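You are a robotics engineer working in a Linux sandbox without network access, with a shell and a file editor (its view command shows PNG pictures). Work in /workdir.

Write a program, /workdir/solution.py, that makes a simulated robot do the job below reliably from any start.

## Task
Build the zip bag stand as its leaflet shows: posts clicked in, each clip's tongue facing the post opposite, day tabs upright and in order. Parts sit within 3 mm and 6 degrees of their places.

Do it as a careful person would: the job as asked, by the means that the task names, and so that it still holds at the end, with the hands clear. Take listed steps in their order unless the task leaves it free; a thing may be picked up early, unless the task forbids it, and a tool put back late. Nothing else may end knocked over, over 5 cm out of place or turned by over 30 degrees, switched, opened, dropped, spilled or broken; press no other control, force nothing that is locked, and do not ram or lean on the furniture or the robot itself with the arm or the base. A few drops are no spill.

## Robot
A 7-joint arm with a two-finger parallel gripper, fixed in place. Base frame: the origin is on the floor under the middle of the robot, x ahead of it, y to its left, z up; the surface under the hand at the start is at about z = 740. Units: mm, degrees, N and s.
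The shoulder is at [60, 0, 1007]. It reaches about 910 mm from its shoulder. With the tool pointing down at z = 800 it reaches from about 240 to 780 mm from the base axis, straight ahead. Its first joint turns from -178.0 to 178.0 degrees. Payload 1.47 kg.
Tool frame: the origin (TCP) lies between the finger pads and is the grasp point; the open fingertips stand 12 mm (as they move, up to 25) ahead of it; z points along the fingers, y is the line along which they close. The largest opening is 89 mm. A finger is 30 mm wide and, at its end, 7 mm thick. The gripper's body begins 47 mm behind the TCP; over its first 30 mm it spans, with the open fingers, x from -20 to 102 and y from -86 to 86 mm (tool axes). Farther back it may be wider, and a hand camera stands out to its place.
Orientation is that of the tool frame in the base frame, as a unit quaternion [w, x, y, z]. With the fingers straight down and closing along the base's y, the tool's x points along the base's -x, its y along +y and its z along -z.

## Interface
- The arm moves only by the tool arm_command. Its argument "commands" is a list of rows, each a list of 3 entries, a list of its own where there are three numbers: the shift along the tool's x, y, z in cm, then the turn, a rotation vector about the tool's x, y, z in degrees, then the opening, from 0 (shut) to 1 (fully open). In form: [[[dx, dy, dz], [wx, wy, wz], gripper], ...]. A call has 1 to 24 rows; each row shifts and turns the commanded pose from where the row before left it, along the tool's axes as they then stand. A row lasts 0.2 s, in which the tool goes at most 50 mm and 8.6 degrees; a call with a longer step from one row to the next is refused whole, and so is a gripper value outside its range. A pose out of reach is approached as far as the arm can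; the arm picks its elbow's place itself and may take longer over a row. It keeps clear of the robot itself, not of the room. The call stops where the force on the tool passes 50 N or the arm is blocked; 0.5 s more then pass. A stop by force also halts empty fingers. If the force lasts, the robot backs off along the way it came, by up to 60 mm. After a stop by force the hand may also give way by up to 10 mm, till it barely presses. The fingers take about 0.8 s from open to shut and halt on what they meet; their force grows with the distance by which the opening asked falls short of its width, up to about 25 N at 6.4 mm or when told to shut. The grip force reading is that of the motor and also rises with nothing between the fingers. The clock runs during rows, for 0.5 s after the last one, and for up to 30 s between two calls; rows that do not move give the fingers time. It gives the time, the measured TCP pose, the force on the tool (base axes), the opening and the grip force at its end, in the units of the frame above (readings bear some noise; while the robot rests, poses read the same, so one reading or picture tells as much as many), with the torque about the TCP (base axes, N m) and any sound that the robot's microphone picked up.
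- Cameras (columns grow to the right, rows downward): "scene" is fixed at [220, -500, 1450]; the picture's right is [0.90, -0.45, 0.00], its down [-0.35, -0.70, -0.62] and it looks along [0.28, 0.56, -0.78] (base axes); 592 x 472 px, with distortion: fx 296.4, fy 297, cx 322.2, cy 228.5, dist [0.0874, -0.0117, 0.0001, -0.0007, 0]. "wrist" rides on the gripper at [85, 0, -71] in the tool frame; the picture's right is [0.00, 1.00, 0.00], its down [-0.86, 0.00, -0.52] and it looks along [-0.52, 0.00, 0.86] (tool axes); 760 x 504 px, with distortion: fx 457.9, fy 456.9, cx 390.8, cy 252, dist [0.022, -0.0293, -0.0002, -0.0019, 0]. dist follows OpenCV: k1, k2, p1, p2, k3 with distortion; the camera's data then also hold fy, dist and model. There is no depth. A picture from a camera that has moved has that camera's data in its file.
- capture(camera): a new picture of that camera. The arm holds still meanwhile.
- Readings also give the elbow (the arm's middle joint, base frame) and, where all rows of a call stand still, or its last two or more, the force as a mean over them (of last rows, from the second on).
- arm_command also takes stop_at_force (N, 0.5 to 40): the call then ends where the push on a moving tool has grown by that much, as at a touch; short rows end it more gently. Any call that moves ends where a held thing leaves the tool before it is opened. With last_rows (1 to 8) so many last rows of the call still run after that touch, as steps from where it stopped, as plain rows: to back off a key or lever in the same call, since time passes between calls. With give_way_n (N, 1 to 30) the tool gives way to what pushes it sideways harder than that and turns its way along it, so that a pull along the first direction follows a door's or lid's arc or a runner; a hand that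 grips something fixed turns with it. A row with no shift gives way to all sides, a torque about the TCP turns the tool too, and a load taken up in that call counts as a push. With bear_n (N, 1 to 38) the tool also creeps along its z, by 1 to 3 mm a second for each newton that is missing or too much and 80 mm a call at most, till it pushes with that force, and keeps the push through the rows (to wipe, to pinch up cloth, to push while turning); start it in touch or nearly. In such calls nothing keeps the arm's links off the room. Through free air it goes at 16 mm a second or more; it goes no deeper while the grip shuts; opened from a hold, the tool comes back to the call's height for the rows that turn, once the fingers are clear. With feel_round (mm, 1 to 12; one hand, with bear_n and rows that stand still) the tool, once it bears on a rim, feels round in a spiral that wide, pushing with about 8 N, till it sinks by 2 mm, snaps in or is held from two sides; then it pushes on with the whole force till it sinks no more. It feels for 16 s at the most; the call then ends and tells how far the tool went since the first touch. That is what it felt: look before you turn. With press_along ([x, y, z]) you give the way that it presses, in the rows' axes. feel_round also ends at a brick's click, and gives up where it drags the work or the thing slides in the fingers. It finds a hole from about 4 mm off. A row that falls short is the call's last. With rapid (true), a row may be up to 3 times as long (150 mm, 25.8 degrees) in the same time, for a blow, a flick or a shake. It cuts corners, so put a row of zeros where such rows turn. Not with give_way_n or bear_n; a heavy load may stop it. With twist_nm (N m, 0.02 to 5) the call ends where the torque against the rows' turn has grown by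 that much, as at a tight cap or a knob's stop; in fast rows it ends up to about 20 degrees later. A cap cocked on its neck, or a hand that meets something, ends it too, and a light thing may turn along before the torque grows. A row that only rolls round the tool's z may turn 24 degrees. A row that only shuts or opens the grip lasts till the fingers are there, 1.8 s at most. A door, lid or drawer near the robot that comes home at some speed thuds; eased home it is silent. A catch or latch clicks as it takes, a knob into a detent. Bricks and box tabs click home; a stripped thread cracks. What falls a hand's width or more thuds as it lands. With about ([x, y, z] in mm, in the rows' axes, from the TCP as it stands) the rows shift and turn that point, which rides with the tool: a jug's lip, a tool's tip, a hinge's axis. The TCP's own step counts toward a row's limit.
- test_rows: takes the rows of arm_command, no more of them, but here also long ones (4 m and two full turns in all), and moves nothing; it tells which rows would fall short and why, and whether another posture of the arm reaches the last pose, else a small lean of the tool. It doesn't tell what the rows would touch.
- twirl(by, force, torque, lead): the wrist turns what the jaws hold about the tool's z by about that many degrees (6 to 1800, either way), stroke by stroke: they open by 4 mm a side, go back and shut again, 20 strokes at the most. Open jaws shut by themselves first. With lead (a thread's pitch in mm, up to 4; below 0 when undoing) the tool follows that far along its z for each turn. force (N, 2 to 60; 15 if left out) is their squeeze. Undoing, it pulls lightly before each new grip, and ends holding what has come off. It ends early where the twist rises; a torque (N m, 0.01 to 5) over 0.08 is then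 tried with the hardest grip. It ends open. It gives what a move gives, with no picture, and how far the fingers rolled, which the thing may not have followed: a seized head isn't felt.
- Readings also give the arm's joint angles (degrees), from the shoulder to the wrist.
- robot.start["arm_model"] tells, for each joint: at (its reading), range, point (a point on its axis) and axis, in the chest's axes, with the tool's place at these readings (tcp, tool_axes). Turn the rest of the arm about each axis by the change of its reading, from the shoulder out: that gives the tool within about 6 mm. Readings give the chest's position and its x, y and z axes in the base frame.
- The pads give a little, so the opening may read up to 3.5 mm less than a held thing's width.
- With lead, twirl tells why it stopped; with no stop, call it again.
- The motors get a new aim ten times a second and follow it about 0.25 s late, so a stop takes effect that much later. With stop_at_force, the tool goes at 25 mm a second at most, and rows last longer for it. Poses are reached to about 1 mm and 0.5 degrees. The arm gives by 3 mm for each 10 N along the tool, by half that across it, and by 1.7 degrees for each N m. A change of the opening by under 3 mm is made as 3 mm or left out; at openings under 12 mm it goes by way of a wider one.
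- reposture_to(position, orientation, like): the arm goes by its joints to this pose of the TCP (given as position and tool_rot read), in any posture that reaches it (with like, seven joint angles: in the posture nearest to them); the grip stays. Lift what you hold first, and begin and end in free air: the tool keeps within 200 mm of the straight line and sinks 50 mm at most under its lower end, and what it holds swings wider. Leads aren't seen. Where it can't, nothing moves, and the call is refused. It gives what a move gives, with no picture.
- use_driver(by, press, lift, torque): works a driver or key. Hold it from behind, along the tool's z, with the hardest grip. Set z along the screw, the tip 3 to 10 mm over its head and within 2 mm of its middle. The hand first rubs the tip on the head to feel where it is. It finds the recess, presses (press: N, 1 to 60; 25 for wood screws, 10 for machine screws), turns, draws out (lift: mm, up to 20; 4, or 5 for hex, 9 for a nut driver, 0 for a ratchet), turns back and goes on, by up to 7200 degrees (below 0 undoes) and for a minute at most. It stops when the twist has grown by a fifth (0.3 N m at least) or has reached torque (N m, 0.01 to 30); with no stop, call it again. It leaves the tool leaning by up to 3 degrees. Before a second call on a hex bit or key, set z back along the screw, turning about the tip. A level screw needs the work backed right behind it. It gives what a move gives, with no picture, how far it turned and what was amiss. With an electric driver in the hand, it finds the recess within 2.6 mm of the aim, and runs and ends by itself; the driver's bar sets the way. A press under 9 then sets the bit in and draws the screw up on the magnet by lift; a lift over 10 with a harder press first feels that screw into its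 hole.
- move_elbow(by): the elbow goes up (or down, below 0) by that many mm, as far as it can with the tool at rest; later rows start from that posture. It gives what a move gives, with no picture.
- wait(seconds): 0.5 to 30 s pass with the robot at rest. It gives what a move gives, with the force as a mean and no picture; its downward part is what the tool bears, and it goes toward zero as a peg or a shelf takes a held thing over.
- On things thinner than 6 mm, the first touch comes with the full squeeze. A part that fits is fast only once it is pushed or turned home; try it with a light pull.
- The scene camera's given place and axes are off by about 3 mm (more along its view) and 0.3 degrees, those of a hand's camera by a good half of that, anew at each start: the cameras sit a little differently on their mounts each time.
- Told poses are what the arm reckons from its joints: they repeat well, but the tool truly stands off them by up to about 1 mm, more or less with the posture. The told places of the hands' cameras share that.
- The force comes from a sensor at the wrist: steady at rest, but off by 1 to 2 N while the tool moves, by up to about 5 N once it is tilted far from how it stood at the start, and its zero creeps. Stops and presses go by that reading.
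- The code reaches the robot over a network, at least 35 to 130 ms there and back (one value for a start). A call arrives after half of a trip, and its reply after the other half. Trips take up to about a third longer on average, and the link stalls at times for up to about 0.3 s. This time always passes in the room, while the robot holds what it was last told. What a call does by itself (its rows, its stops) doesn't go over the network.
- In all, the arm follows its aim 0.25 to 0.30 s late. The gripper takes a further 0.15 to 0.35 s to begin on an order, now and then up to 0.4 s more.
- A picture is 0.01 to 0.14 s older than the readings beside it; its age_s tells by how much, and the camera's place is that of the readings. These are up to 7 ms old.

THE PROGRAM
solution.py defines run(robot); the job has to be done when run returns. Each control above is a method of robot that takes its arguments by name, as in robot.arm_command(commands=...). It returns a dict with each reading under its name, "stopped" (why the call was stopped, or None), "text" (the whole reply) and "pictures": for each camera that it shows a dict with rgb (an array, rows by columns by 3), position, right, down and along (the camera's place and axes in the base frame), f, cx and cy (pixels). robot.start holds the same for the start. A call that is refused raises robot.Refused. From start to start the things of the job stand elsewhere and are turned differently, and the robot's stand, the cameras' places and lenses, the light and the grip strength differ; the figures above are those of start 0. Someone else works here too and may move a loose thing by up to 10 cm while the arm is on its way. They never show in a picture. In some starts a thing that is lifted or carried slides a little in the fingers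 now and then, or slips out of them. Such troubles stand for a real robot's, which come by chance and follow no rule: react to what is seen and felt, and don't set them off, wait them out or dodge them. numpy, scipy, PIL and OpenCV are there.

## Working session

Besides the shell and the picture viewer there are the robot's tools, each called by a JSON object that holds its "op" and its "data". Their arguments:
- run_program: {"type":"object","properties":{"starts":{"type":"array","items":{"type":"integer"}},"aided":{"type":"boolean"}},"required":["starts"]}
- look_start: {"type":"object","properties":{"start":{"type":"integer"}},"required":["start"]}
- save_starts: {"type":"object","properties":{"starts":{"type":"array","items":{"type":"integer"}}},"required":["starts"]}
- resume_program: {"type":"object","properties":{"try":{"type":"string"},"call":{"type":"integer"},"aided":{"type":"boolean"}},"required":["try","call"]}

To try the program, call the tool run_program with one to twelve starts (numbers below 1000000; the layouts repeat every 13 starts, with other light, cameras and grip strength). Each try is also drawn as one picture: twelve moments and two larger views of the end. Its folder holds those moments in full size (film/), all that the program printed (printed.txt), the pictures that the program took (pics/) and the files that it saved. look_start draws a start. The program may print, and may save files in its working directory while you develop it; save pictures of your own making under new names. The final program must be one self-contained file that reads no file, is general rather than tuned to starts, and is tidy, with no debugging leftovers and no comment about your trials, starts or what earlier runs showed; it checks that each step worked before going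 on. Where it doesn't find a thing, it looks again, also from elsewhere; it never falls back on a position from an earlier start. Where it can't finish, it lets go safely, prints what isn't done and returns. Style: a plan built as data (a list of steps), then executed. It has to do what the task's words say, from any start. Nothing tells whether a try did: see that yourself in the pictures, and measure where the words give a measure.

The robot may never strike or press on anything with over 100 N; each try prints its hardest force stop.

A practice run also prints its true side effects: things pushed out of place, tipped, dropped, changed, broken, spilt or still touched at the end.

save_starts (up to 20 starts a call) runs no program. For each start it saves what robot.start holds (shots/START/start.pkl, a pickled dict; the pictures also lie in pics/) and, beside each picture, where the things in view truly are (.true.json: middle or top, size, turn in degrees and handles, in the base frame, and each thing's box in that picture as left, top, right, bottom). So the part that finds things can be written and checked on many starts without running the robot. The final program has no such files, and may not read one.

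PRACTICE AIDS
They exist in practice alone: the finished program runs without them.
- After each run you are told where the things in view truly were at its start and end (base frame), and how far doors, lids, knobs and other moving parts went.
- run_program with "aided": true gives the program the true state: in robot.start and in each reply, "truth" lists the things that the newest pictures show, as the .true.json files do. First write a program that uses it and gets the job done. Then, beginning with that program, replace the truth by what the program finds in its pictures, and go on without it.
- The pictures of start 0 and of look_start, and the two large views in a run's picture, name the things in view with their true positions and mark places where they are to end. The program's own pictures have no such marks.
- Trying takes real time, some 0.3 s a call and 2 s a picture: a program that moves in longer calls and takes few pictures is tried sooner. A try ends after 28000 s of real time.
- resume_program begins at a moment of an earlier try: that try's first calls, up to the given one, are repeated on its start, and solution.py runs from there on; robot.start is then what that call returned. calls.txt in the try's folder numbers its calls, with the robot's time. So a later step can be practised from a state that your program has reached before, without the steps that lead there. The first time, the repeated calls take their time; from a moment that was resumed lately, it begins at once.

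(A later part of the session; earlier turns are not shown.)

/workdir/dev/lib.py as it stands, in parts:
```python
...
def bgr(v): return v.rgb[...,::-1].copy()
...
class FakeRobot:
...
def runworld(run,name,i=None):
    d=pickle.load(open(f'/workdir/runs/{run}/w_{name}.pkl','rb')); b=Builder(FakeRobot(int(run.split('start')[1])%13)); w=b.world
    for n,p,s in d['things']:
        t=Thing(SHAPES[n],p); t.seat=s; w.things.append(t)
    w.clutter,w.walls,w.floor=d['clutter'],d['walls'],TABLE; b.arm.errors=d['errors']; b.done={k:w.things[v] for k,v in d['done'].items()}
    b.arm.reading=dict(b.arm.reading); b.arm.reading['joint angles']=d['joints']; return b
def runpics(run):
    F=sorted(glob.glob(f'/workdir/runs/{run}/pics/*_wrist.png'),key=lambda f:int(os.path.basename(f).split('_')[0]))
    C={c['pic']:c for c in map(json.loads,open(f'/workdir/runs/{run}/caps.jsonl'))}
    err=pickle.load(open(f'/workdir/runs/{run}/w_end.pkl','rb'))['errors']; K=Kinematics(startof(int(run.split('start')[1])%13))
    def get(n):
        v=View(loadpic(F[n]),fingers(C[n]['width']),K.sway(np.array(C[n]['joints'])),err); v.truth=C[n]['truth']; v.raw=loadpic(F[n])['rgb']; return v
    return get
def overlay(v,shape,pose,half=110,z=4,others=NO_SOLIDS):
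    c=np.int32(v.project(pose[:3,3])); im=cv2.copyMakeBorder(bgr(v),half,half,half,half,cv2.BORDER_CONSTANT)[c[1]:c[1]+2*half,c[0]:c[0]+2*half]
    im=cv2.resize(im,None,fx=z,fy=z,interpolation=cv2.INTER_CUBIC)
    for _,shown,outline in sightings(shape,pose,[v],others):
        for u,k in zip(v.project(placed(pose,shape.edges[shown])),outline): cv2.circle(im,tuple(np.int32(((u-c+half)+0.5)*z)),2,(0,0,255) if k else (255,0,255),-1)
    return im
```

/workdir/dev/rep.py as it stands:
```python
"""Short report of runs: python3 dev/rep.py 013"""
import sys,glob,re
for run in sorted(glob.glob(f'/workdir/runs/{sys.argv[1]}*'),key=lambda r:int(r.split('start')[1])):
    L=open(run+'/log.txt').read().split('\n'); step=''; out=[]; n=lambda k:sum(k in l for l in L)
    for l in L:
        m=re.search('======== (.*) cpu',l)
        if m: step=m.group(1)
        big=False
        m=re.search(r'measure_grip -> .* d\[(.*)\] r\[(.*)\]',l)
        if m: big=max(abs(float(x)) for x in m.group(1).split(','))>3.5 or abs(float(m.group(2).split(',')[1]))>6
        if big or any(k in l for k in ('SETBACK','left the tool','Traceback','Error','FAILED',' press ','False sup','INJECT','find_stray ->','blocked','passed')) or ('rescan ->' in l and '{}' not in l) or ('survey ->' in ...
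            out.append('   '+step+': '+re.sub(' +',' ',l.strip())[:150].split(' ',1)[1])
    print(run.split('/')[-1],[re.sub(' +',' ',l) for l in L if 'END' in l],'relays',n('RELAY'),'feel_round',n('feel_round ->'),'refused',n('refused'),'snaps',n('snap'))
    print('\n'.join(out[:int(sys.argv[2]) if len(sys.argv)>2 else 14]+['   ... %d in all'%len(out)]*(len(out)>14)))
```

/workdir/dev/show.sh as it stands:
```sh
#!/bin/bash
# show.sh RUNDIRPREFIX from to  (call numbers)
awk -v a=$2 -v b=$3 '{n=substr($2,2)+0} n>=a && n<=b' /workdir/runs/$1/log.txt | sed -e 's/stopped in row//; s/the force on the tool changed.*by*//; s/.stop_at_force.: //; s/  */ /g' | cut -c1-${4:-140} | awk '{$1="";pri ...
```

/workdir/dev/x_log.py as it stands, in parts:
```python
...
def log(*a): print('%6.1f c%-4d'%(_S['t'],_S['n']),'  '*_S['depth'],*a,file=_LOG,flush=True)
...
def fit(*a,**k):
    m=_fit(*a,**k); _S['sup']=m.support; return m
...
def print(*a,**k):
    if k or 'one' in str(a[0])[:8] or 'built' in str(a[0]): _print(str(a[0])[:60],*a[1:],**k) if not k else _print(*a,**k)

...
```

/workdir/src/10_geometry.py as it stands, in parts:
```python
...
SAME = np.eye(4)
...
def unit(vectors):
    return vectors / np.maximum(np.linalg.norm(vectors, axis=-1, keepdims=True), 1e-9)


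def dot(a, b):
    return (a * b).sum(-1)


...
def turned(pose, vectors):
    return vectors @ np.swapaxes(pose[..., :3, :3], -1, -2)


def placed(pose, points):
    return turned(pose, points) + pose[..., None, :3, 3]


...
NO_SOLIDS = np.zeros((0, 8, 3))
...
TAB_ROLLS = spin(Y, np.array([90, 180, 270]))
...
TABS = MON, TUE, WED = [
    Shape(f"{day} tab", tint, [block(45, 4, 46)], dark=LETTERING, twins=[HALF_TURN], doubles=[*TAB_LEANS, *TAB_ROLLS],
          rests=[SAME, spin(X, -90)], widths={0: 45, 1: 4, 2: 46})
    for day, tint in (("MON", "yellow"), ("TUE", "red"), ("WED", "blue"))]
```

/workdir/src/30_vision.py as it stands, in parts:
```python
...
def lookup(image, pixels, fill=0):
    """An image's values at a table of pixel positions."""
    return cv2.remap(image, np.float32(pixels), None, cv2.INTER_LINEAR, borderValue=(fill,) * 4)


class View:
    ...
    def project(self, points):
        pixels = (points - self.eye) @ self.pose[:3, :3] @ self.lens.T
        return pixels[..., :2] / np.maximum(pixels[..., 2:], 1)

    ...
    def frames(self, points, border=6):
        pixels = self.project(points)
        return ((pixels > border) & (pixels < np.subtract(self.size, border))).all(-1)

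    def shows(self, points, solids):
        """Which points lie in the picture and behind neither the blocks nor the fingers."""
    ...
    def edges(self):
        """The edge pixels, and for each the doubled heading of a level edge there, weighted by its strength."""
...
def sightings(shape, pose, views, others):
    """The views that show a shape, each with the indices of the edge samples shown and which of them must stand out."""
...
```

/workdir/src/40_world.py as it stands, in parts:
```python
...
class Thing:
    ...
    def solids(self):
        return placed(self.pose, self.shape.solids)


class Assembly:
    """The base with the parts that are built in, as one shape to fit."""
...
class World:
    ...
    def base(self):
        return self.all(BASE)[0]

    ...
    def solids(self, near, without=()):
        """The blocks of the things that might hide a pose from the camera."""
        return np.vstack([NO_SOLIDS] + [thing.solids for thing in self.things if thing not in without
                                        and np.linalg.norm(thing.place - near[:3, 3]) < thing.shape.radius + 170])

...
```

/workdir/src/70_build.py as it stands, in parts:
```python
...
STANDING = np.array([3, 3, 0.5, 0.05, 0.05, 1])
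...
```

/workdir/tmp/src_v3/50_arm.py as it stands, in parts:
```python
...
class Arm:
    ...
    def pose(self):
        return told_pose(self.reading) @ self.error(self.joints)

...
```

```bash
cd /workdir; python3 dev/rep.py 020 22
```

```text
020_start15 ['1027.0 c539 END cpu 100 rss 344'] relays 1 feel_round 4 refused 16 snaps 6
   WED tab: c517 measure_grip -> pic 108 sup 0.77 d[-3.71, 0.09, 3.9] r[0.0, 0.0, -0.0]
020_start16 ['1012.4 c599 END cpu 266 rss 559'] relays 2 feel_round 0 refused 1 snaps 6
   back rail: c264 !! pick SETBACK the rail is not where it was seen
   back rail: c291 find_stray -> pic 82 at [ 708. -259. 747.] 12 views doubted rail | rail [ 708. -258.8 747.5] t0 y-80 truth [707.0, -259.0, 747.0] t0 y-80.0
   back rail: c293 find_stray -> pic 83 at [ 746. -294. 747.] 10 views doubted rail | rail [ 746.5 -293.8 746. ] t0 y-74 truth [746.0, -294.0, 747.0] t0 y-74.
   front rail: c317 !! choose SETBACK no rail can be taken
   front rail: c424 find_stray -> pic 137 at [697. -5. 769.] 12 views doubted WED tab | WED tab [697.5 -4.8 770. ] t0 y-91 truth [697.0, -5.0, 769.0] t0 y-90.0
   front rail: c424 !! choose SETBACK no rail can be taken
   front rail: c503 !! choose SETBACK no rail can be taken
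   front rail: c598 !! choose SETBACK no rail can be taken
020_start23 ['1536.7 c822 END cpu 201 rss 436'] relays 3 feel_round 6 refused 8 snaps 6
   : c86 survey -> {'post': 5} err [0.0, -0.01, -0.05, -0.03, -0.09, 0.02, 0.0, -0.51, 1.14, -0.82, 0.08, 0.12, 0.09] base [ 593.1 -149.8 740. ] r[ -
   front right post: c256 !! choose SETBACK no post can be taken
   front right post: c354 find_stray -> pic 114 at [495. 143. 749.] 12 views doubted post | post [496.3 141.9 752.8] t93 y-13 truth [496.0, 142.0, 753.0] t93 y-13.0 
   front right clip: c559 !! line_up SETBACK the grip does not suit the seat
   front right clip: c619 find_stray -> pic 167 at [378. 0. 753.] 12 views doubted clip | clip [378.4 0.5 753.2] t1 y90 truth [379.0, 0.0, 753.0] t0 y90.0 lacking [
   MON tab: c653 measure_grip -> pic 173 sup 0.83 d[-3.05, 0.14, 5.51] r[0.0, -0.0, -0.0]
   TUE tab: c693 !! seat SETBACK the part did not find its seat
   WED tab: c750 is_seated -> MON tab False sup 0.74 d[-2.42, -0.47, 0.1] r[-0.1, -8.0, 0.1]
   WED tab: c750 !! inspect SETBACK not in its seat: MON tab
   WED tab: c786 find_stray -> pic 203 at [523. -35. 781.] 12 views doubted MON tab | MON tab [522.5 -35. 781. ] t7 y-90 truth [523.0, -35.0, 781.0] t8 y-9
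020_start25 ['1548.3 c838 END cpu 222 rss 328'] relays 4 feel_round 5 refused 6 snaps 6
   : c86 survey -> {'post': 5, 'TUE tab': 0} err [-0.0, 0.02, -0.02, -0.03, 0.01, -0.02, -0.0, 0.65, -0.03, -1.01, 0.05, 0.02, -0.03] base [594.1 -49
   back left post: c103 !! seat SETBACK the part did not find its seat
   back left post: c113 !! seat SETBACK the part did not find its seat
   back left post: c157 find_stray -> pic 59 at [381. 200. 804.] 12 views doubted post | post [381.1 200.3 804.8] t0 y90 truth [381.0, 199.0, 805.0] t0 y-90.0 lack
   back left post: c171 find_stray -> pic 66 at [309. 75. 749.] 11 views doubted post | post [309.1 74.7 748.7] t93 y42 truth [308.0, 74.0, 749.0] t92 y43.0 lackin
   back left post: c171 rescan -> {'TUE tab': 0}
   back left post: c190 rescan -> {'TUE tab': 0}
   front left post: c270 !! pick SETBACK the fingers met something
   front left post: c302 find_stray -> pic 101 at [708. -16. 749.] 12 views doubted post | post [708.1 -15.9 748.9] t92 y175 truth [707.0, -17.0, 749.0] t92 y175.0 
   front left post: c302 find_stray -> pic 101 at [822. 200. 769.] 6 views doubted TUE tab | TUE tab [822.5 201.6 768.7] t4 y110 truth [821.0, 199.0, 769.0] t0 y-71
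   front middle post: c371 measure_grip -> pic 113 sup 0.77 d[-3.8, 0.15, 1.82] r[-0.0, -2.5, 0.1]
   front right post: c441 reposture_to None the held thing left the tool; the commanded pose is now the measured one
   front right post: c441 !! line_up SETBACK the held thing left the tool; the commanded pose is now the measured one
   front right post: c441 !! recover SETBACK the post slipped out
   front right post: c479 find_stray -> pic 140 at [448. 135. 748.] 12 views doubted post | post [448.1 134.8 748.8] t92 y-32 truth [447.0, 134.0, 749.0] t92 y-31.0 
   WED tab: c777 is_seated -> WED tab False sup 0.50 d[-0.42, -0.68, -0.59] r[-0.3, -1.1, -0.1]
   WED tab: c777 !! inspect SETBACK not in its seat: WED tab
   WED tab: c807 is_seated -> WED tab False sup 0.65 d[0.06, -0.5, 0.3] r[89.7, -0.8, 1.1]
   WED tab: c807 !! inspect SETBACK not in its seat: WED tab
   ... 19 in all
020_start26 ['1530.4 c841 END cpu 626 rss 543'] relays 3 feel_round 2 refused 4 snaps 6
   back middle post: c123 INJECT drop post [560. 47. 926.]
   back middle post: c125 !! do SETBACK the post slipped out
   back middle post: c170 find_stray -> pic 63 at [547. -77. 796.] 12 views suspect | post [550.3 -35.4 791.9] t98 y-89 truth [550.0, -35.0, 791.0] t98 y-90.0 lackin
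   front middle post: c285 measure_grip -> pic 83 sup 0.80 d[-3.51, 0.36, -3.3] r[-0.0, 6.1, 0.0]
   front middle post: c300 !! seat SETBACK the part did not find its seat
   front middle post: c312 !! seat SETBACK the part did not find its seat
   front middle post: c369 find_stray -> pic 102 at [379. 5. 748.] 12 views doubted post | post [379.2 5. 748.6] t93 y-0 truth [557.0, -35.0, 823.0] t0 y90.0 lacking 
   front right post: c427 INJECT drop post [ 467. -134. 900.]
   front right post: c429 !! do SETBACK the post slipped out
   front right post: c469 find_stray -> pic 129 at [ 486. -132. 805.] 12 views doubted post | post [ 486.3 -132.5 805.3] t0 y-91 truth [487.0, -132.0, 805.0] t0 y90.
   front rail: c528 INJECT drop rail [ 565. -111. 938.]
   front rail: c530 !! do SETBACK the rail slipped out
   front rail: c563 find_stray -> pic 153 at [ 609. -252. 772.] 12 views suspect | rail [ 607.5 -145.8 764.5] t1 y90 truth [608.0, -145.0, 765.0] t180 y-89.0 
   front rail: c563 !! choose SETBACK no rail can be taken
   front rail: c665 find_stray -> pic 199 at [773. 95. 769.] 12 views doubted TUE tab | TUE tab [773.1 95.3 769.3] t1 y-90 truth [773.0, 95.0, 769.0] t0 y-90.
   front rail: c665 !! choose SETBACK no rail can be taken
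   front rail: c762 find_stray -> pic 242 at [773. 95. 770.] 12 views doubted TUE tab | TUE tab [772.9 94.9 768.8] t1 y90 truth [773.0, 95.0, 769.0] t0 y-90.0
   front rail: c762 !! choose SETBACK no rail can be taken
   front rail: c840 !! choose SETBACK no rail can be taken
   ... 19 in all
020_start31 ['2574.7 c1482 END cpu 767 rss 522'] relays 4 feel_round 5 refused 9 snaps 6
   back left post: c102 !! locate_base SETBACK the base is not where it was seen
   back left post: c130 !! locate_base SETBACK the base is not where it was seen
   back left post: c156 !! locate_base SETBACK the base is not where it was seen
   back left post: c181 !! locate_base SETBACK the base is not where it was seen
   back left post: c205 measure_grip -> pic 82 sup 0.90 d[-3.04, 0.06, 4.76] r[-0.0, -5.4, 0.1]
   back left post: c205 !! locate_base SETBACK the base is not where it was seen
   back left post: c233 !! locate_base SETBACK the base is not where it was seen
   back left post: c262 !! locate_base SETBACK the base is not where it was seen
   back left post: c291 !! locate_base SETBACK the base is not where it was seen
   back left post: c320 !! locate_base SETBACK the base is not where it was seen
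   back left post: c347 !! locate_base SETBACK the base is not where it was seen
   back left post: c374 !! locate_base SETBACK the base is not where it was seen
   back middle post: c426 INJECT drop post [ 662. -187. 913.]
   back middle post: c428 !! do SETBACK the post slipped out
   back middle post: c464 find_stray -> pic 171 at [ 683. -186. 804.] 12 views doubted post | post [ 682.9 -185.9 805. ] t0 y87 truth [683.0, -186.0, 805.0] t0 y88.0
   back middle post: c477 measure_grip -> pic 174 sup 0.33 d[-1.43, 0.12, -4.62] r[-0.0, 3.5, 0.0]
   back middle post: c488 press
   front left post: c529 INJECT drop post [ 470. -111. 846.]
   front middle post: c561 measure_grip -> pic 187 sup 0.87 d[-1.42, 0.15, 1.5] r[0.0, -7.4, -0.0]
   back middle clip: c684 INJECT drop clip [ 539. -323. 910.]
   back middle clip: c686 !! do SETBACK the clip slipped out
   back middle clip: c729 find_stray -> pic 225 at [ 419. -145. 753.] 12 views doubted clip | clip [ 419. -144.6 752.8] t180 y127 truth [419.0, -145.0, 753.0] t180 
   ... 45 in all
020_start32 [' 877.7 c516 END cpu 188 rss 355'] relays 1 feel_round 0 refused 2 snaps 1
   back left post: c100 INJECT drop post [525. 26. 901.]
   back left post: c102 !! do SETBACK the post slipped out
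   back left post: c142 find_stray -> pic 60 at [550. 112. 754.] 12 views doubted post | post [550.1 111.5 756.3] t93 y-0 truth [550.0, 112.0, 756.0] t93 y180.0 la
   back middle post: c197 !! locate_base SETBACK the base is not where it was seen
   back middle post: c225 !! locate_base SETBACK the base is not where it was seen
   back middle post: c256 !! locate_base SETBACK the base is not where it was seen
   back middle post: c284 !! locate_base SETBACK the base is not where it was seen
   back middle post: c312 !! locate_base SETBACK the base is not where it was seen
   back middle post: c339 !! locate_base SETBACK the base is not where it was seen
   back middle post: c366 !! locate_base SETBACK the base is not where it was seen
   back middle post: c392 !! locate_base SETBACK the base is not where it was seen
   back middle post: c421 !! locate_base SETBACK the base is not where it was seen
   back middle post: c449 !! locate_base SETBACK the base is not where it was seen
   back middle post: c477 !! locate_base SETBACK the base is not where it was seen
   back middle post: c505 !! locate_base SETBACK the base is not where it was seen
   ... 15 in all
```

```bash
cd /workdir; python3 dev/rep.py 020_start31 50 | tail -25; dev/show.sh 020_start32 186 198 170; grep -h "locate_base ->" runs/020*/log.txt | awk '{print $6}' | sort -n | awk '{a[NR]=$1} END{for(i=1;i<=10;i++) printf a[i]" "; print "| n",NR, a[int(NR/4)],a[int(NR/2)]}'
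```

```text
   back middle clip: c729 find_stray -> pic 225 at [ 419. -145. 753.] 12 views doubted clip | clip [ 419. -144.6 752.8] t180 y127 truth [419.0, -145.0, 753.0] t180 
   back middle clip: c737 !! pick SETBACK the fingers did not close squarely on the clip
   back middle clip: c758 find_stray -> pic 235 at [ 583. -582. 754.] 9 views doubted clip | clip [ 583. -582. 754.1] t0 y177 truth [584.0, -582.0, 753.0] t0 y177.0
   back right clip: c794 INJECT drop clip [ 716. -430. 893.]
   back right clip: c796 !! do SETBACK the clip slipped out
   back right clip: c816 find_stray -> pic 250 at [ 697. -422. 754.] 9 views doubted clip | clip [ 696.8 -422.3 753.8] t1 y180 truth [697.0, -422.0, 753.0] t0 y179
   back right clip: c816 find_stray -> pic 250 at [ 789. -412. 754.] 9 views doubted clip | clip [ 789.1 -411.9 754.9] t89 y20 truth [789.0, -411.0, 754.0] t90 y-3
   front right clip: c952 !! pick SETBACK the fingers did not close squarely on the clip
   front right clip: c974 find_stray -> pic 281 at [ 697. -420. 754.] 9 views doubted clip | clip [ 696.7 -419.8 754.6] t1 y180 truth [697.0, -420.0, 753.0] t0 y180
   front right clip: c983 !! pick SETBACK the fingers did not close squarely on the clip
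   front right clip: c1005 find_stray -> pic 291 at [ 696. -419. 754.] 9 views doubted clip | clip [ 696.2 -419.2 754.4] t1 y178 truth [697.0, -419.0, 753.0] t0 y17
   front right clip: c1014 !! pick SETBACK the fingers did not close squarely on the clip
   front right clip: c1037 find_stray -> pic 301 at [ 696. -418. 754.] 9 views doubted clip | clip [ 696.3 -417.6 753.9] t1 y180 truth [697.0, -417.0, 753.0] t0 y18
   front right clip: c1047 !! measure_grip SETBACK the clip cannot be made out in the fingers
   front right clip: c1049 !! line_up SETBACK the grip does not suit the seat
   front right clip: c1104 find_stray -> pic 320 at [382. 60. 753.] 12 views doubted clip | clip [382.6 60.8 753.3] t1 y-104 truth [382.0, 61.0, 753.0] t0 y-103.0 l
   MON tab: c1140 INJECT drop MON tab [608. -64. 894.]
   MON tab: c1142 !! do SETBACK the MON tab slipped out
   MON tab: c1176 find_stray -> pic 340 at [608. -60. 756.] 12 views doubted MON tab | MON tab [608.4 -59.7 756.1] t98 y44 truth [608.0, -60.0, 756.0] t98 
   MON tab: c1184 find_stray -> pic 344 at [770. 22. 769.] 9 views doubted TUE tab | TUE tab [769.7 22.5 769.2] t179 y66 truth [770.0, 22.0, 769.0] t0 y-11
   MON tab: c1184 !! choose SETBACK no MON tab can be taken
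   MON tab: c1277 !! choose SETBACK no MON tab can be taken
   MON tab: c1382 !! choose SETBACK no MON tab can be taken
   MON tab: c1481 !! choose SETBACK no MON tab can be taken
   ... 45 in all
 c186 glide -> short [-0.3 -0.8 1.3] F[ 0. -0.5 -0.1] w36.5 {4}
 c187 glide -> short [ 0.2 -0.7 0.5] F[ 0.1 -0.1 0.1] w36.5 {4}
 c188 grip -> 0.0: 22.0 F[0.2 0.2 0.1]
 c188 lift
 c189 glide -> short [ 0.2 -0.8 0.1] F[ 0. 0. -0.3] w22.0 {10}
 c190 measure_grip -> pic 69 sup 0.80 d[-0.1, 0.6, -1.3] r[0.0, 0.7, 0.1]
 c190 seat
 c190 line_up
 c191 refused reposture_to [-20. 5. 1. 132. 147. 37. 22.] it found no way there; nothing moved
 c192 refused reposture_to [ 20. -9. -24. 144. 142. 3. -55.] it found no way there; nothing moved
 c196 glide -> short [ 0.6 0.5 -0.3] F[0.5 0.9 0.2] w22.0 {4}
 c197 measure_grip -> pic 70 sup 0.86 d[0.12, -0.03, -0.1] r[0.0, 0.1, -0.0]
 c197 !! locate_base SETBACK the base is not where it was seen
 c197 recover
0.55 0.59 0.60 0.63 0.65 0.65 0.66 0.67 0.68 0.69 | n 94 0.73 0.78
```

```bash
cd /workdir/dev; cat > t38.py <<'E'
from lib import *
import re
ims=[]
for run,name,c in (('020_start32','back_middle_post',197),('020_start31','back_left_post',102)):
    L=[l for l in open(f'../runs/{run}/log.txt') if f' c{c} ' in l and 'measure_grip ->' in l]; n=int(re.search(r'pic (\d+)',L[0]).group(1))
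    b=runworld(run,name); w=b.world; v=runpics(run)(n); A=Assembly(w.built)
    m=fit(A,w.base.pose,[v],w.solids(w.base.pose,[w.base]+w.built),STANDING,reaches=(4,3,2,1.2,.8,.6)); print(m.support,m.pose[:3,3],w.base.place)
    im=bgr(v)
    for _,shown,outline in sightings(A,w.base.pose,[v],NO_SOLIDS):
        for u,k in zip(v.project(placed(w.base.pose,A.edges[shown])),outline): cv2.circle(im,tuple(np.int32(u+.5)),1,(0,0,255) if k else (255,0,255),-1)
    ims.append(im)
cv2.imwrite('../tmp/a.png',np.hstack(ims))
E
python3 t38.py
```

```text
0.0 [ 593.07 -150.94  740.  ] [ 593.07 -150.94  740.  ]
0.0 [ 593.17 -250.19  740.  ] [ 593.17 -250.19  740.  ]
```

View /workdir/tmp/a.png

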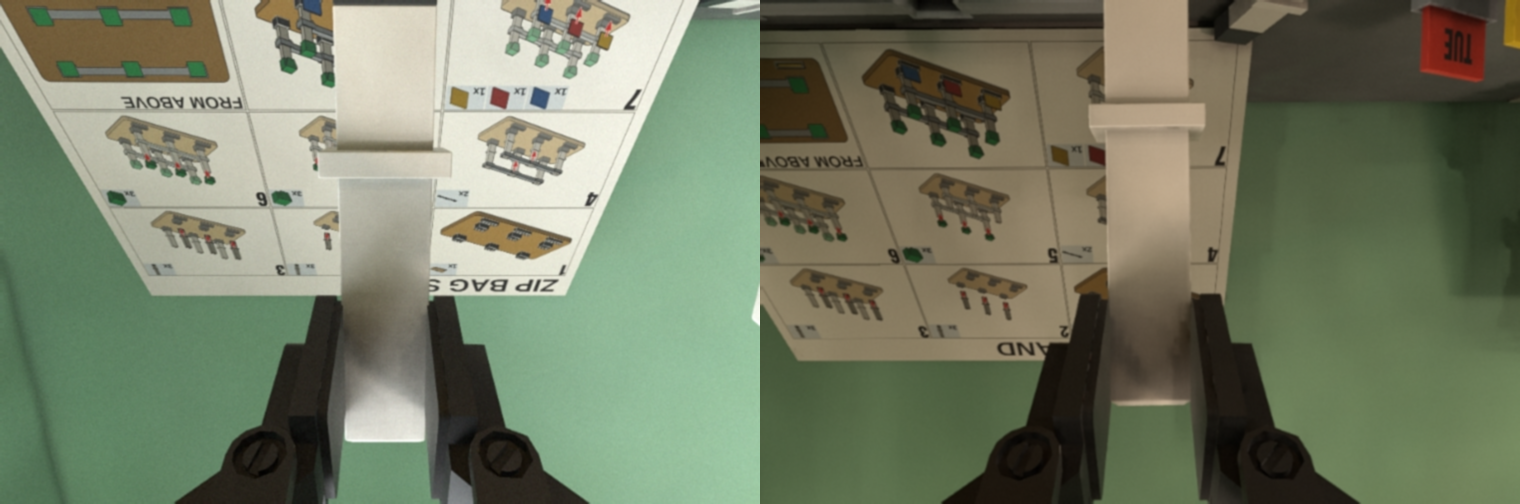

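```bash
cd /workdir; dev/show.sh 020_start31 729 737 150; dev/show.sh 020_start31 944 952 150;  dev/show.sh 020_start31 1037 1049 150; echo; dev/show.sh 020_start25 87 113 130
```

```text
 c729 find_stray -> pic 225 at [ 419. -145. 753.] 12 views doubted clip | clip [ 419. -144.6 752.8] t180 y127 truth [419.0, -145.0, 753.0] t180
 c729 rescan -> {}
 c729 do ======== back middle clip cpu 141 rss 337
 c729 choose -> direct at [ 504. -556. 754.] cost 1.5 tilt 15/15 open 43/29
 c729 pick
 c730 grip -> 42.7: 42.4 F[ 0.1 -0.7 0.4]
 c732 recognise -> pic 226 clip sup 0.85 d[0.68, 0.52, 0.05] r[0.0, 0.0, 0.2]
 c734 glide -> short [-0.1 -0.7 0.6] F[ 0.1 -0.3 0.3] w42.4 {4}
 c735 glide -> short [ 0. -0.8 0.2] F[-0.2 -0.6 0.4] w42.4 {4}
 c736 grip -> 0.0: 0.0 F[-0.1 -0.4 0.5]
 c737 grip -> 42.7: 42.8 F[ 0. -0.5 0.5]
 c737 !! pick SETBACK the fingers did not close squarely on the clip
 c737 recover
 c946 glide -> short [-0.2 0.1 1. ] F[ 0.4 -0.3 1.1] w36.4 {5}
 c947 recognise -> pic 272 clip sup 0.91 d[-0.25, 0.74, 0.01] r[-0.0, -0.0, -0.1]
 c949 glide -> short [-0.1 0. -1.8] F[ 0.2 -0.2 0.8] w36.4 {4}
 c950 glide -> short [ 0.2 -0.7 -1.6] F[ 0.3 -0.5 1.2] w36.4 {4}
 c951 grip -> 0.0: 29.6 F[ 0.3 -0.5 1.5]
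 c952 grip -> 36.1: 36.0 F[ 0.4 -0.5 1. ]
 c952 !! pick SETBACK the fingers did not close squarely on the clip
 c952 recover
 c1037 find_stray -> pic 301 at [ 696. -418. 754.] 9 views doubted clip | clip [ 696.3 -417.6 753.9] t1 y180 truth [697.0, -417.0, 753.0] t0 y18
 c1037 rescan -> {}
 c1037 do ======== front right clip cpu 476 rss 413
 c1037 choose -> RELAY at [ 696. -418. 754.] cost 15.9 tilt 70/20 open 43/27
 c1037 pick
 c1038 grip -> 43.2: 43.6 F[ 0.4 -0.5 0.8]
 c1040 glide -> short [-0.2 -0.9 0.4] F[ 0.4 -0.1 1. ] w43.6 {5}
 c1041 recognise -> pic 302 clip sup 0.89 d[-0.16, -0.38, 0.04] r[-0.0, -0.0, -0.2]
 c1043 glide -> short [-0.5 0.1 -1. ] F[0.4 0. 0.8] w43.6 {4}
 c1044 glide -> short [-0.6 0.6 -1.7] F[ 0.4 -0.4 1.1] w43.6 {4}
 c1045 grip -> 0.0: 28.8 F[ 0.4 -0.5 1.1]
 c1045 lift
 c1046 glide -> short [ 0.6 1. -1.8] F[0.3 0. 0.6] w28.8 {10}
 c1047 !! measure_grip SETBACK the clip cannot be made out in the fingers
 c1047 recover
 c1049 glide -> short [-0.2 0.4 0.2] F[ 0.3 -0.3 0.9] w28.8 {12}
 c1049 do ======== front right clip cpu 602 rss 436
 c1049 seat
 c1049 line_up
 c1049 !! line_up SETBACK the grip does not suit the seat
 c1049 recover

 c87 grip -> 36.0: 36.0 F[0. 0.2 0.1]
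 c89 glide -> short [-0.1 0.2 0.1] F[0. 0.1 0.3] w36.0 {5}
 c90 recognise -> pic 40 post sup 0.78 d[-0.36, 0.21, 0.01] r[-0.1, -0.2, -0.7]
 c92 glide -> short [ 1. -0.2 0.7] F[-0.1 0.2 0.4] w36.0 {4}
 c93 glide -> short [ 0.9 -1. -0.5] F[-0.2 0. 0.2] w36.0 {4}
 c94 grip -> 0.0: 22.1 F[-0.2 0. 0.3]
 c94 lift
 c95 glide -> short [ 0.7 -1.3 -0.9] F[-0.2 0.1 -0.1] w22.1 {10}
 c96 measure_grip -> pic 41 sup 0.74 d[2.51, -0.18, -0.99] r[0.1, -0.5, -0.0]
 c96 seat
 c96 line_up
 c98 glide -> short [-0.4 -0. 0.3] F[-0.1 0.1 -0.1] w22.1 {4}
 c99 measure_grip -> pic 42 sup 0.77 d[-2.26, 0.06, 2.07] r[0.1, 1.4, -0.0]
 c99 locate_base -> sup 0.83 d[-0.55, -0.07, 0.15] r[-0.0, -0.0, 0.1]
 c100 glide -> short [1.3 0.9 0.2] F[-0.1 0.1 -0.2] w22.1 {4}
 c101 glide -> short [ 0.8 0.4 -12.9] F[ 0. 0.1 -0.5] w22.1 {5} STOP 9:
 c103 glide -> short [ 0.7 1.3 -1. ] F[-0.1 0. -0.4] w22.1 {7}
 c103 !! seat SETBACK the part did not find its seat
 c103 recover
 c105 glide -> short [ 0.6 0.7 -0.5] F[ 0. 0.2 -0.4] w22.1 {12}
 c105 do ======== back left post cpu 60 rss 328
 c105 seat
 c105 line_up
 c106 glide -> short [ 0.4 1.1 -0.7] F[-0.2 0.2 -0.4] w22.1 {8}
 c108 glide -> short [-0.2 -0.1 0.6] F[-0.2 0.1 -0.2] w22.1 {4}
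 c109 measure_grip -> pic 43 sup 0.75 d[-0.04, 0.21, -0.01] r[-0.0, -0.5, 0.0]
 c109 locate_base -> sup 0.82 d[0.05, -0.15, -0.01] r[-0.0, -0.0, -0.0]
 c110 glide -> short [ 0.5 1. -0.5] F[ 0. 0.1 -0.2] w22.1 {4}
 c111 glide -> short [ 0.8 0.4 -12.9] F[-0.7 0.1 0.2] w22.1 {5} STOP 10:
 c113 glide -> short [ 0.1 1.3 -0.8] F[-0.2 0.1 -0.2] w22.1 {7}
 c113 !! seat SETBACK the part did not find its seat
 c113 recover
```

```bash
cd /workdir; grep -h -A8 "/27$" runs/020*/log.txt runs/017*/log.txt | grep -E "choose|grip -> 0" | cut -c1-130; for r in runs/020*; do awk '/========/{s=$5" "$6" "$7} /line_up/{u=1} /stop_at_force.: 5.*STOP/&&u{print FILENAME,s,$0} /feel_round ->/{print "     ",$0} /release/{u=0}' $r/log.txt | sed -e 's/runs.020_start//; s/.log.txt//; s/stopped in row//; s/  */ /g; s/{.stop_at_force.: 5}//' | cut -c1-120; done
```

```text
 816.0 c431     choose -> direct at [ 609. -582.  754.] cost 6.5 tilt 15/15 open 41/27
 836.0 c439       grip -> 0.0: 27.1 F[-0.9  0.3 -0.1]
1510.2 c882     choose -> RELAY at [ 789. -412.  755.] cost 3.8 tilt 29/30 open 41/27
1542.4 c889       grip -> 0.0: 27.2 F[0.4 0.1 0.5]
1566.3 c900     choose -> RELAY at [380.  63. 754.] cost 3.0 tilt 30/60 open 41/27
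1595.9 c907       grip -> 0.0: 26.8 F[ 0.4 -0.3  0.6]
1684.1 c942     choose -> direct at [ 697. -422.  754.] cost 8.9 tilt 33/30 open 36/27
1731.2 c951       grip -> 0.0: 29.6 F[ 0.3 -0.5  1.5]
1758.1 c974     choose -> direct at [ 697. -420.  755.] cost 13.8 tilt 29/25 open 36/27
1801.2 c982       grip -> 0.0: 29.6 F[ 0.5 -0.5  1.5]
1824.0 c1005    choose -> direct at [ 696. -419.  754.] cost 16.8 tilt 33/30 open 36/27
1871.1 c1013      grip -> 0.0: 29.6 F[ 0.3 -0.6  1.1]
1897.6 c1037    choose -> RELAY at [ 696. -418.  754.] cost 15.9 tilt 70/20 open 43/27
1945.4 c1045      grip -> 0.0: 28.8 F[ 0.4 -0.5  1.1]
 891.2 c481   choose -> direct at [ 712. -424.  754.] cost 2.2 tilt 15/15 open 41/27
 916.7 c488     grip -> 0.0: 26.8 F[-0.3 -0.6  0.3]
15 back left clip 593.4 c329 glide -> short [ 0.4 -1.3 -16.6] F[-1.6 0.3 -0.1] w28.8  STOP 9: the force on the tool chan
 597.1 c330 feel_round -> d[-0.8, -0.29, -18.5] r[0.0, -1.0, -0.1] F[-0.8 0.8 0.8] 1: it sank and bears again, or is hel
15 back middle clip 644.0 c354 glide -> short [ 0.4 -0.2 -16.2] F[-0.5 0.5 0. ] w28.8  STOP 9: the force on the tool cha
 649.0 c355 feel_round -> d[0.1, -0.29, -18.7] r[0.0, 0.3, 0.0] F[-0.3 -0.1 0. ] 1: it sank and bears again, or is held 
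15 back right clip 694.7 c378 glide -> short [ 1.2 -0.2 -16.5] F[-1.4 0.1 -0.6] w28.8  STOP 9: the force on the tool cha
 713.1 c379 feel_round -> d[-4.3, -0.69, -18.4] r[-0.3, -0.8, -0.2] F[ 7.7 -0.5 5.9] None None | time_s: 713.1
15 front right clip 854.7 c452 glide -> short [ -0.3 -0.4 -16. ] F[-1.2 0.4 -0.3] w27.1  STOP 9: the force on the tool c
 858.8 c453 feel_round -> d[-0.1, 0.4, -18.6] r[0.5, 0.0, -0.1] F[-0.6 0.1 0.7] 1: it sank and bears again, or is held f
23 front rail cpu 762.7 c424 glide -> short [ -0.7 1. -67.3] F[-0.3 -3. 0.4] w14.0  STOP 9: the force on the tool change
 769.6 c425 feel_round -> d[-0.25, -0.87, -70.32] r[0.4, 0.4, 0.2] F[-0.5 -1. 0.9] 1: it sank and bears again, or is hel
23 back middle clip 864.8 c472 glide -> short [ -0.1 0.5 -16.4] F[-0.7 0.7 0.2] w29.2  STOP 9: the force on the tool cha
 868.2 c473 feel_round -> d[-0.57, 0.32, -18.6] r[-0.4, -1.0, 0.3] F[-0.2 0.7 1.3] 1: it sank and bears again, or is hel
23 back right clip 912.8 c496 glide -> short [ -0.5 0.1 -16.9] F[-0.7 0.9 0. ] w28.8  STOP 8: the force on the tool chan
 916.6 c497 feel_round -> d[-1.08, -0.59, -19.0] r[-0.2, -0.7, 0.3] F[0. 0.9 0.6] 1: it sank and bears again, or is held
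23 TUE tab cpu 1265.0 c688 glide -> short [-1.5 1.3 -7. ] F[1. 1. 0.4] w44.9  STOP 9: the force on the tool changed by 
 1283.2 c689 feel_round -> d[0.0, 0.51, -10.75] r[0.1, -1.7, -0.3] F[-0.6 0. 10.8] None None | time_s: 1283.2
23 TUE tab cpu 1308.9 c702 glide -> short [-1.1 0.7 -7.1] F[1.5 2.1 1.4] w44.9  STOP 9: the force on the tool changed by
 1312.3 c703 feel_round -> d[0.91, 0.8, -10.21] r[0.0, -0.1, -0.5] F[0. 1.2 1.2] 1: it sank and bears again, or is held 
23 WED tab cpu 1369.4 c732 glide -> short [-1.5 0.3 -6.6] F[2. 0.5 0.8] w44.9  STOP 9: the force on the tool changed by 
 1372.0 c733 feel_round -> d[0.2, -1.01, -9.41] r[0.5, 0.3, 0.4] F[0.5 1.1 1.5] 1: it sank and bears again, or is held f
25 back left post 162.3 c101 glide -> short [ 0.8 0.4 -12.9] F[ 0. 0.1 -0.5] w22.1  STOP 9: the force on the tool change
25 back left post 176.7 c111 glide -> short [ 0.8 0.4 -12.9] F[-0.7 0.1 0.2] w22.1  STOP 10: the force on the tool chang
25 back left post 313.1 c208 glide -> short [ 1. 0.4 -13.9] F[-0.6 0.2 0.2] w22.1  STOP 8: the force on the tool changed
 331.5 c209 feel_round -> d[1.2, 0.5, -15.8] r[0.2, -0.2, -0.6] F[-0.5 1.3 6.7] None None | time_s: 331.5
25 back left clip 1008.7 c564 glide -> short [ 0.5 0.2 -17. ] F[-0.9 0.7 0. ] w28.8  STOP 8: the force on the tool chang
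 1012.2 c565 feel_round -> d[-1.3, 0.4, -18.6] r[-0.1, -1.2, -0.0] F[-0.3 0.5 1.1] 1: it sank and bears again, or is hel
25 back middle clip 1060.3 c590 glide -> short [ 0.2 0.5 -16.7] F[-0.5 0.8 0.6] w28.8  STOP 9: the force on the tool cha
 1063.9 c591 feel_round -> d[-0.8, 0.09, -18.5] r[0.1, -1.1, -0.6] F[-0.2 0.5 0.8] 1: it sank and bears again, or is hel
25 front right clip 1237.5 c683 glide -> short [ 0.6 0.5 -18.9] F[0.6 1. 0.3] w28.8  STOP 8: the force on the tool chang
 1241.8 c684 feel_round -> d[2.89, -0.21, -22.61] r[0.2, -1.8, -0.2] F[0. 0.9 1. ] 1: it sank and bears again, or is hel
25 TUE tab cpu 1345.3 c734 glide -> short [-0.9 1.3 -7.2] F[1. 1.7 0.9] w45.6  STOP 9: the force on the tool changed by 
 1349.4 c735 feel_round -> d[0.5, -1.01, -9.2] r[1.1, 0.0, 1.5] F[0.1 1.4 2.3] 1: it sank and bears again, or is held fr
26 front middle post 557.9 c295 glide -> short [ 0.1 0.1 -21.1] F[-0.3 -0.6 0.1] w22.1  STOP 5: the force on the tool ch
 563.0 c296 feel_round -> d[-2.11, -1.81, -13.61] r[0.8, 0.2, 0.4] F[ 0.3 -0.2 0.1] 1: it sank and bears again, or is he
26 front middle post 565.4 c298 glide -> short [-0.1 0.5 -7.5] F[ 0. -1.2 0.7] w22.1  STOP 3: the force on the tool chan
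26 front middle post 580.6 c307 glide -> short [ -0.3 0.8 -21.3] F[-0.8 -0.9 0. ] w22.1  STOP 5: the force on the tool c
 585.3 c308 feel_round -> d[-1.51, -0.2, -13.42] r[-0.5, 0.5, 0.2] F[-0.2 -0.7 0. ] 1: it sank and bears again, or is he
26 front middle post 587.7 c310 glide -> short [-0.7 -0.4 -7.1] F[-0.1 -1. -0.2] w22.1  STOP 3: the force on the tool ch
31 front left post 810.8 c537 glide -> short [ 0.6 -0.6 -14.9] F[0.2 0.6 0.6] w22.0  STOP 8: the force on the tool chang
 813.7 c538 feel_round -> d[1.12, -0.31, -16.1] r[0.2, -1.1, 0.1] F[-0.2 -0.1 1.2] 1: it sank and bears again, or is hel
31 back left clip 1050.2 c661 glide -> short [ 0.5 0.8 -17.2] F[-0.8 -0.6 0.7] w29.2  STOP 8: the force on the tool chan
 1054.3 c662 feel_round -> d[-0.99, 0.79, -19.2] r[-0.0, -0.8, -0.6] F[-0.4 -0.6 1.6] 1: it sank and bears again, or is 
31 back middle clip 1260.9 c775 glide -> short [ 0.5 0.5 -17. ] F[-0.5 -0.1 0.3] w28.8  STOP 9: the force on the tool ch
 1264.5 c776 feel_round -> d[-0.9, 0.18, -18.81] r[-0.4, -0.9, 0.0] F[ 0.2 -0.2 0.9] 1: it sank and bears again, or is h
31 back right clip 1434.4 c852 glide -> short [ -0.3 0.9 -16.5] F[ 0.7 -0.2 0.5] w28.8  STOP 9: the force on the tool ch
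 1452.8 c853 feel_round -> d[-1.2, -1.11, -18.72] r[0.1, -0.1, 2.0] F[2.8 0.2 5.9] None None | time_s: 1452.8
31 front middle clip 1652.6 c933 glide -> short [ 0. 0.9 -16.3] F[ 0.8 -0.2 0.7] w28.8  STOP 8: the force on the tool ch
 1671.2 c934 feel_round -> d[1.09, -0.03, -18.29] r[0.4, -0.1, -1.0] F[-0.8 3.7 1.4] None None | time_s: 1671.2
```

```bash
cd /workdir/dev; cat > t39.py <<'E'
from lib import *
import re
def stats(shape,pose,views,others):
    points,normals=placed(pose,shape.patches),turned(pose,shape.patch_normals); out=[]
    for view in views:
        shown=dot(normals,unit(view.eye-points))>0.3; shown[shown]=view.shows(points[shown],np.vstack([placed(pose,shape.solids),others]))
        if shown.any():
            rgb,dark=lookup(view.rgb,view.project(points[shown])[None])[0].max(1),shape.patch_dark[shown]
            if dark.sum()>2 and (~dark).sum()>2:
                m=1+np.median(rgb[~dark]); out.append((rgb[dark].mean()/m,np.percentile(rgb[dark],20)/m,rgb[dark].mean()/(1+rgb[~dark].mean())))
    return np.median(out,0) if out else None
ims=[]
for run,name,pics in (('020_start25','end',None),('020_start23','end',None),('020_start15','end',None),('020_start31','s340',340),('020_start31','s344',344),('020_start16','s137',137),('020_start25','s101',101)):
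    w=runworld(run,name).world; get=runpics(run); N=pics or len(open(f'../runs/{run}/caps.jsonl').readlines()); V=[get(n) for n in range(N-(8 if pics else 4),N+1)]
    for t in w.things:
        if t.shape in TABS:
            vs=[v for v in V if v.frames(t.place,15) and np.linalg.norm(v.eye-t.place)<520]
            if len(vs)>2:
                print(run,name,t.shape.name,len(vs),[stats(t.shape,t.pose@d,vs,w.solids(t.pose,[t])) for d in [SAME,*TAB_ROLLS]])
                if len(ims)<12: ims.append(overlay(vs[len(vs)//2],t.shape,t.pose,45,4))
cv2.imwrite('../tmp/a.png',np.vstack([np.hstack(ims[k:k+4]) for k in (0,4,8)]))
E
python3 t39.py
```

```text
020_start25 end MON tab 5 [array([0.67, 0.58, 0.64]), None, array([1.12, 0.86, 1.  ]), array([0.71, 0.56, 0.65])]
020_start25 end TUE tab 5 [array([0.9 , 0.58, 0.79]), array([0.68, 0.54, 0.65]), array([0.67, 0.59, 0.61]), array([0.67, 0.55, 0.64])]
020_start25 end WED tab 5 [array([0.88, 0.52, 0.59]), array([0.75, 0.46, 0.46]), array([1.74, 0.59, 1.21]), None]
020_start23 end TUE tab 5 [array([0.76, 0.62, 0.7 ]), array([0.99, 0.84, 0.84]), array([0.8 , 0.76, 0.7 ]), array([0.86, 0.75, 0.82])]
020_start23 end WED tab 4 [array([0.79, 0.46, 0.63]), array([0.6 , 0.39, 0.44]), array([1.06, 0.57, 0.82]), None]
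020_start23 end MON tab 5 [array([0.58, 0.38, 0.58]), array([0.96, 0.58, 0.99]), array([1.2 , 1.1 , 1.18]), array([0.83, 0.55, 0.8 ])]
020_start15 end MON tab 3 [array([0.75, 0.6 , 0.7 ]), None, array([1.05, 0.82, 1.01]), array([0.9 , 0.67, 0.85])]
020_start15 end TUE tab 3 [array([0.73, 0.6 , 0.57]), array([0.86, 0.74, 0.71]), array([0.82, 0.81, 0.68]), array([0.75, 0.62, 0.61])]
020_start15 end WED tab 5 [array([0.85, 0.67, 0.9 ]), array([0.95, 0.54, 1.03]), array([0.83, 0.71, 0.89]), array([0.87, 0.49, 0.91])]
020_start31 s340 MON tab 9 [array([0.5 , 0.33, 0.52]), array([0.84, 0.46, 0.92]), array([1.22, 1.2 , 1.35]), array([0.86, 0.51, 0.96])]
020_start31 s340 TUE tab 6 [array([0.77, 0.68, 0.82]), array([0.8 , 0.62, 0.84]), array([0.77, 0.45, 0.79]), array([0.86, 0.59, 0.89])]
020_start31 s340 WED tab 8 [array([0.64, 0.37, 0.58]), array([0.76, 0.52, 0.71]), array([0.84, 0.77, 0.82]), array([0.73, 0.53, 0.69])]
020_start31 s344 TUE tab 8 [array([0.75, 0.65, 0.81]), array([0.78, 0.63, 0.84]), array([0.79, 0.49, 0.82]), array([0.83, 0.65, 0.88])]
020_start31 s344 WED tab 9 [array([0.62, 0.34, 0.62]), array([0.78, 0.55, 0.82]), array([0.86, 0.77, 0.9 ]), array([0.74, 0.53, 0.78])]
020_start31 s344 MON tab 6 [array([0.5 , 0.35, 0.52]), array([0.83, 0.54, 0.93]), array([1.25, 1.23, 1.37]), array([0.85, 0.58, 0.97])]
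020_start16 s137 MON tab 8 [array([0.59, 0.42, 0.56]), array([0.75, 0.56, 0.72]), array([0.93, 0.86, 0.97]), array([0.77, 0.5 , 0.77])]
020_start16 s137 TUE tab 8 [array([0.76, 0.49, 0.75]), array([0.84, 0.68, 0.86]), array([0.84, 0.78, 0.87]), array([0.83, 0.56, 0.85])]
020_start16 s137 WED tab 8 [array([0.64, 0.38, 0.64]), array([0.74, 0.59, 0.77]), array([0.8 , 0.73, 0.85]), array([0.87, 0.52, 0.9 ])]
020_start25 s101 MON tab 6 [array([0.65, 0.4 , 0.65]), array([0.73, 0.53, 0.76]), array([0.97, 0.92, 1.01]), array([0.71, 0.46, 0.76])]
020_start25 s101 WED tab 6 [array([0.66, 0.36, 0.69]), array([0.65, 0.39, 0.71]), array([0.97, 0.94, 1.11]), array([0.71, 0.47, 0.8 ])]
020_start25 s101 TUE tab 3 [None, None, None, None]
```

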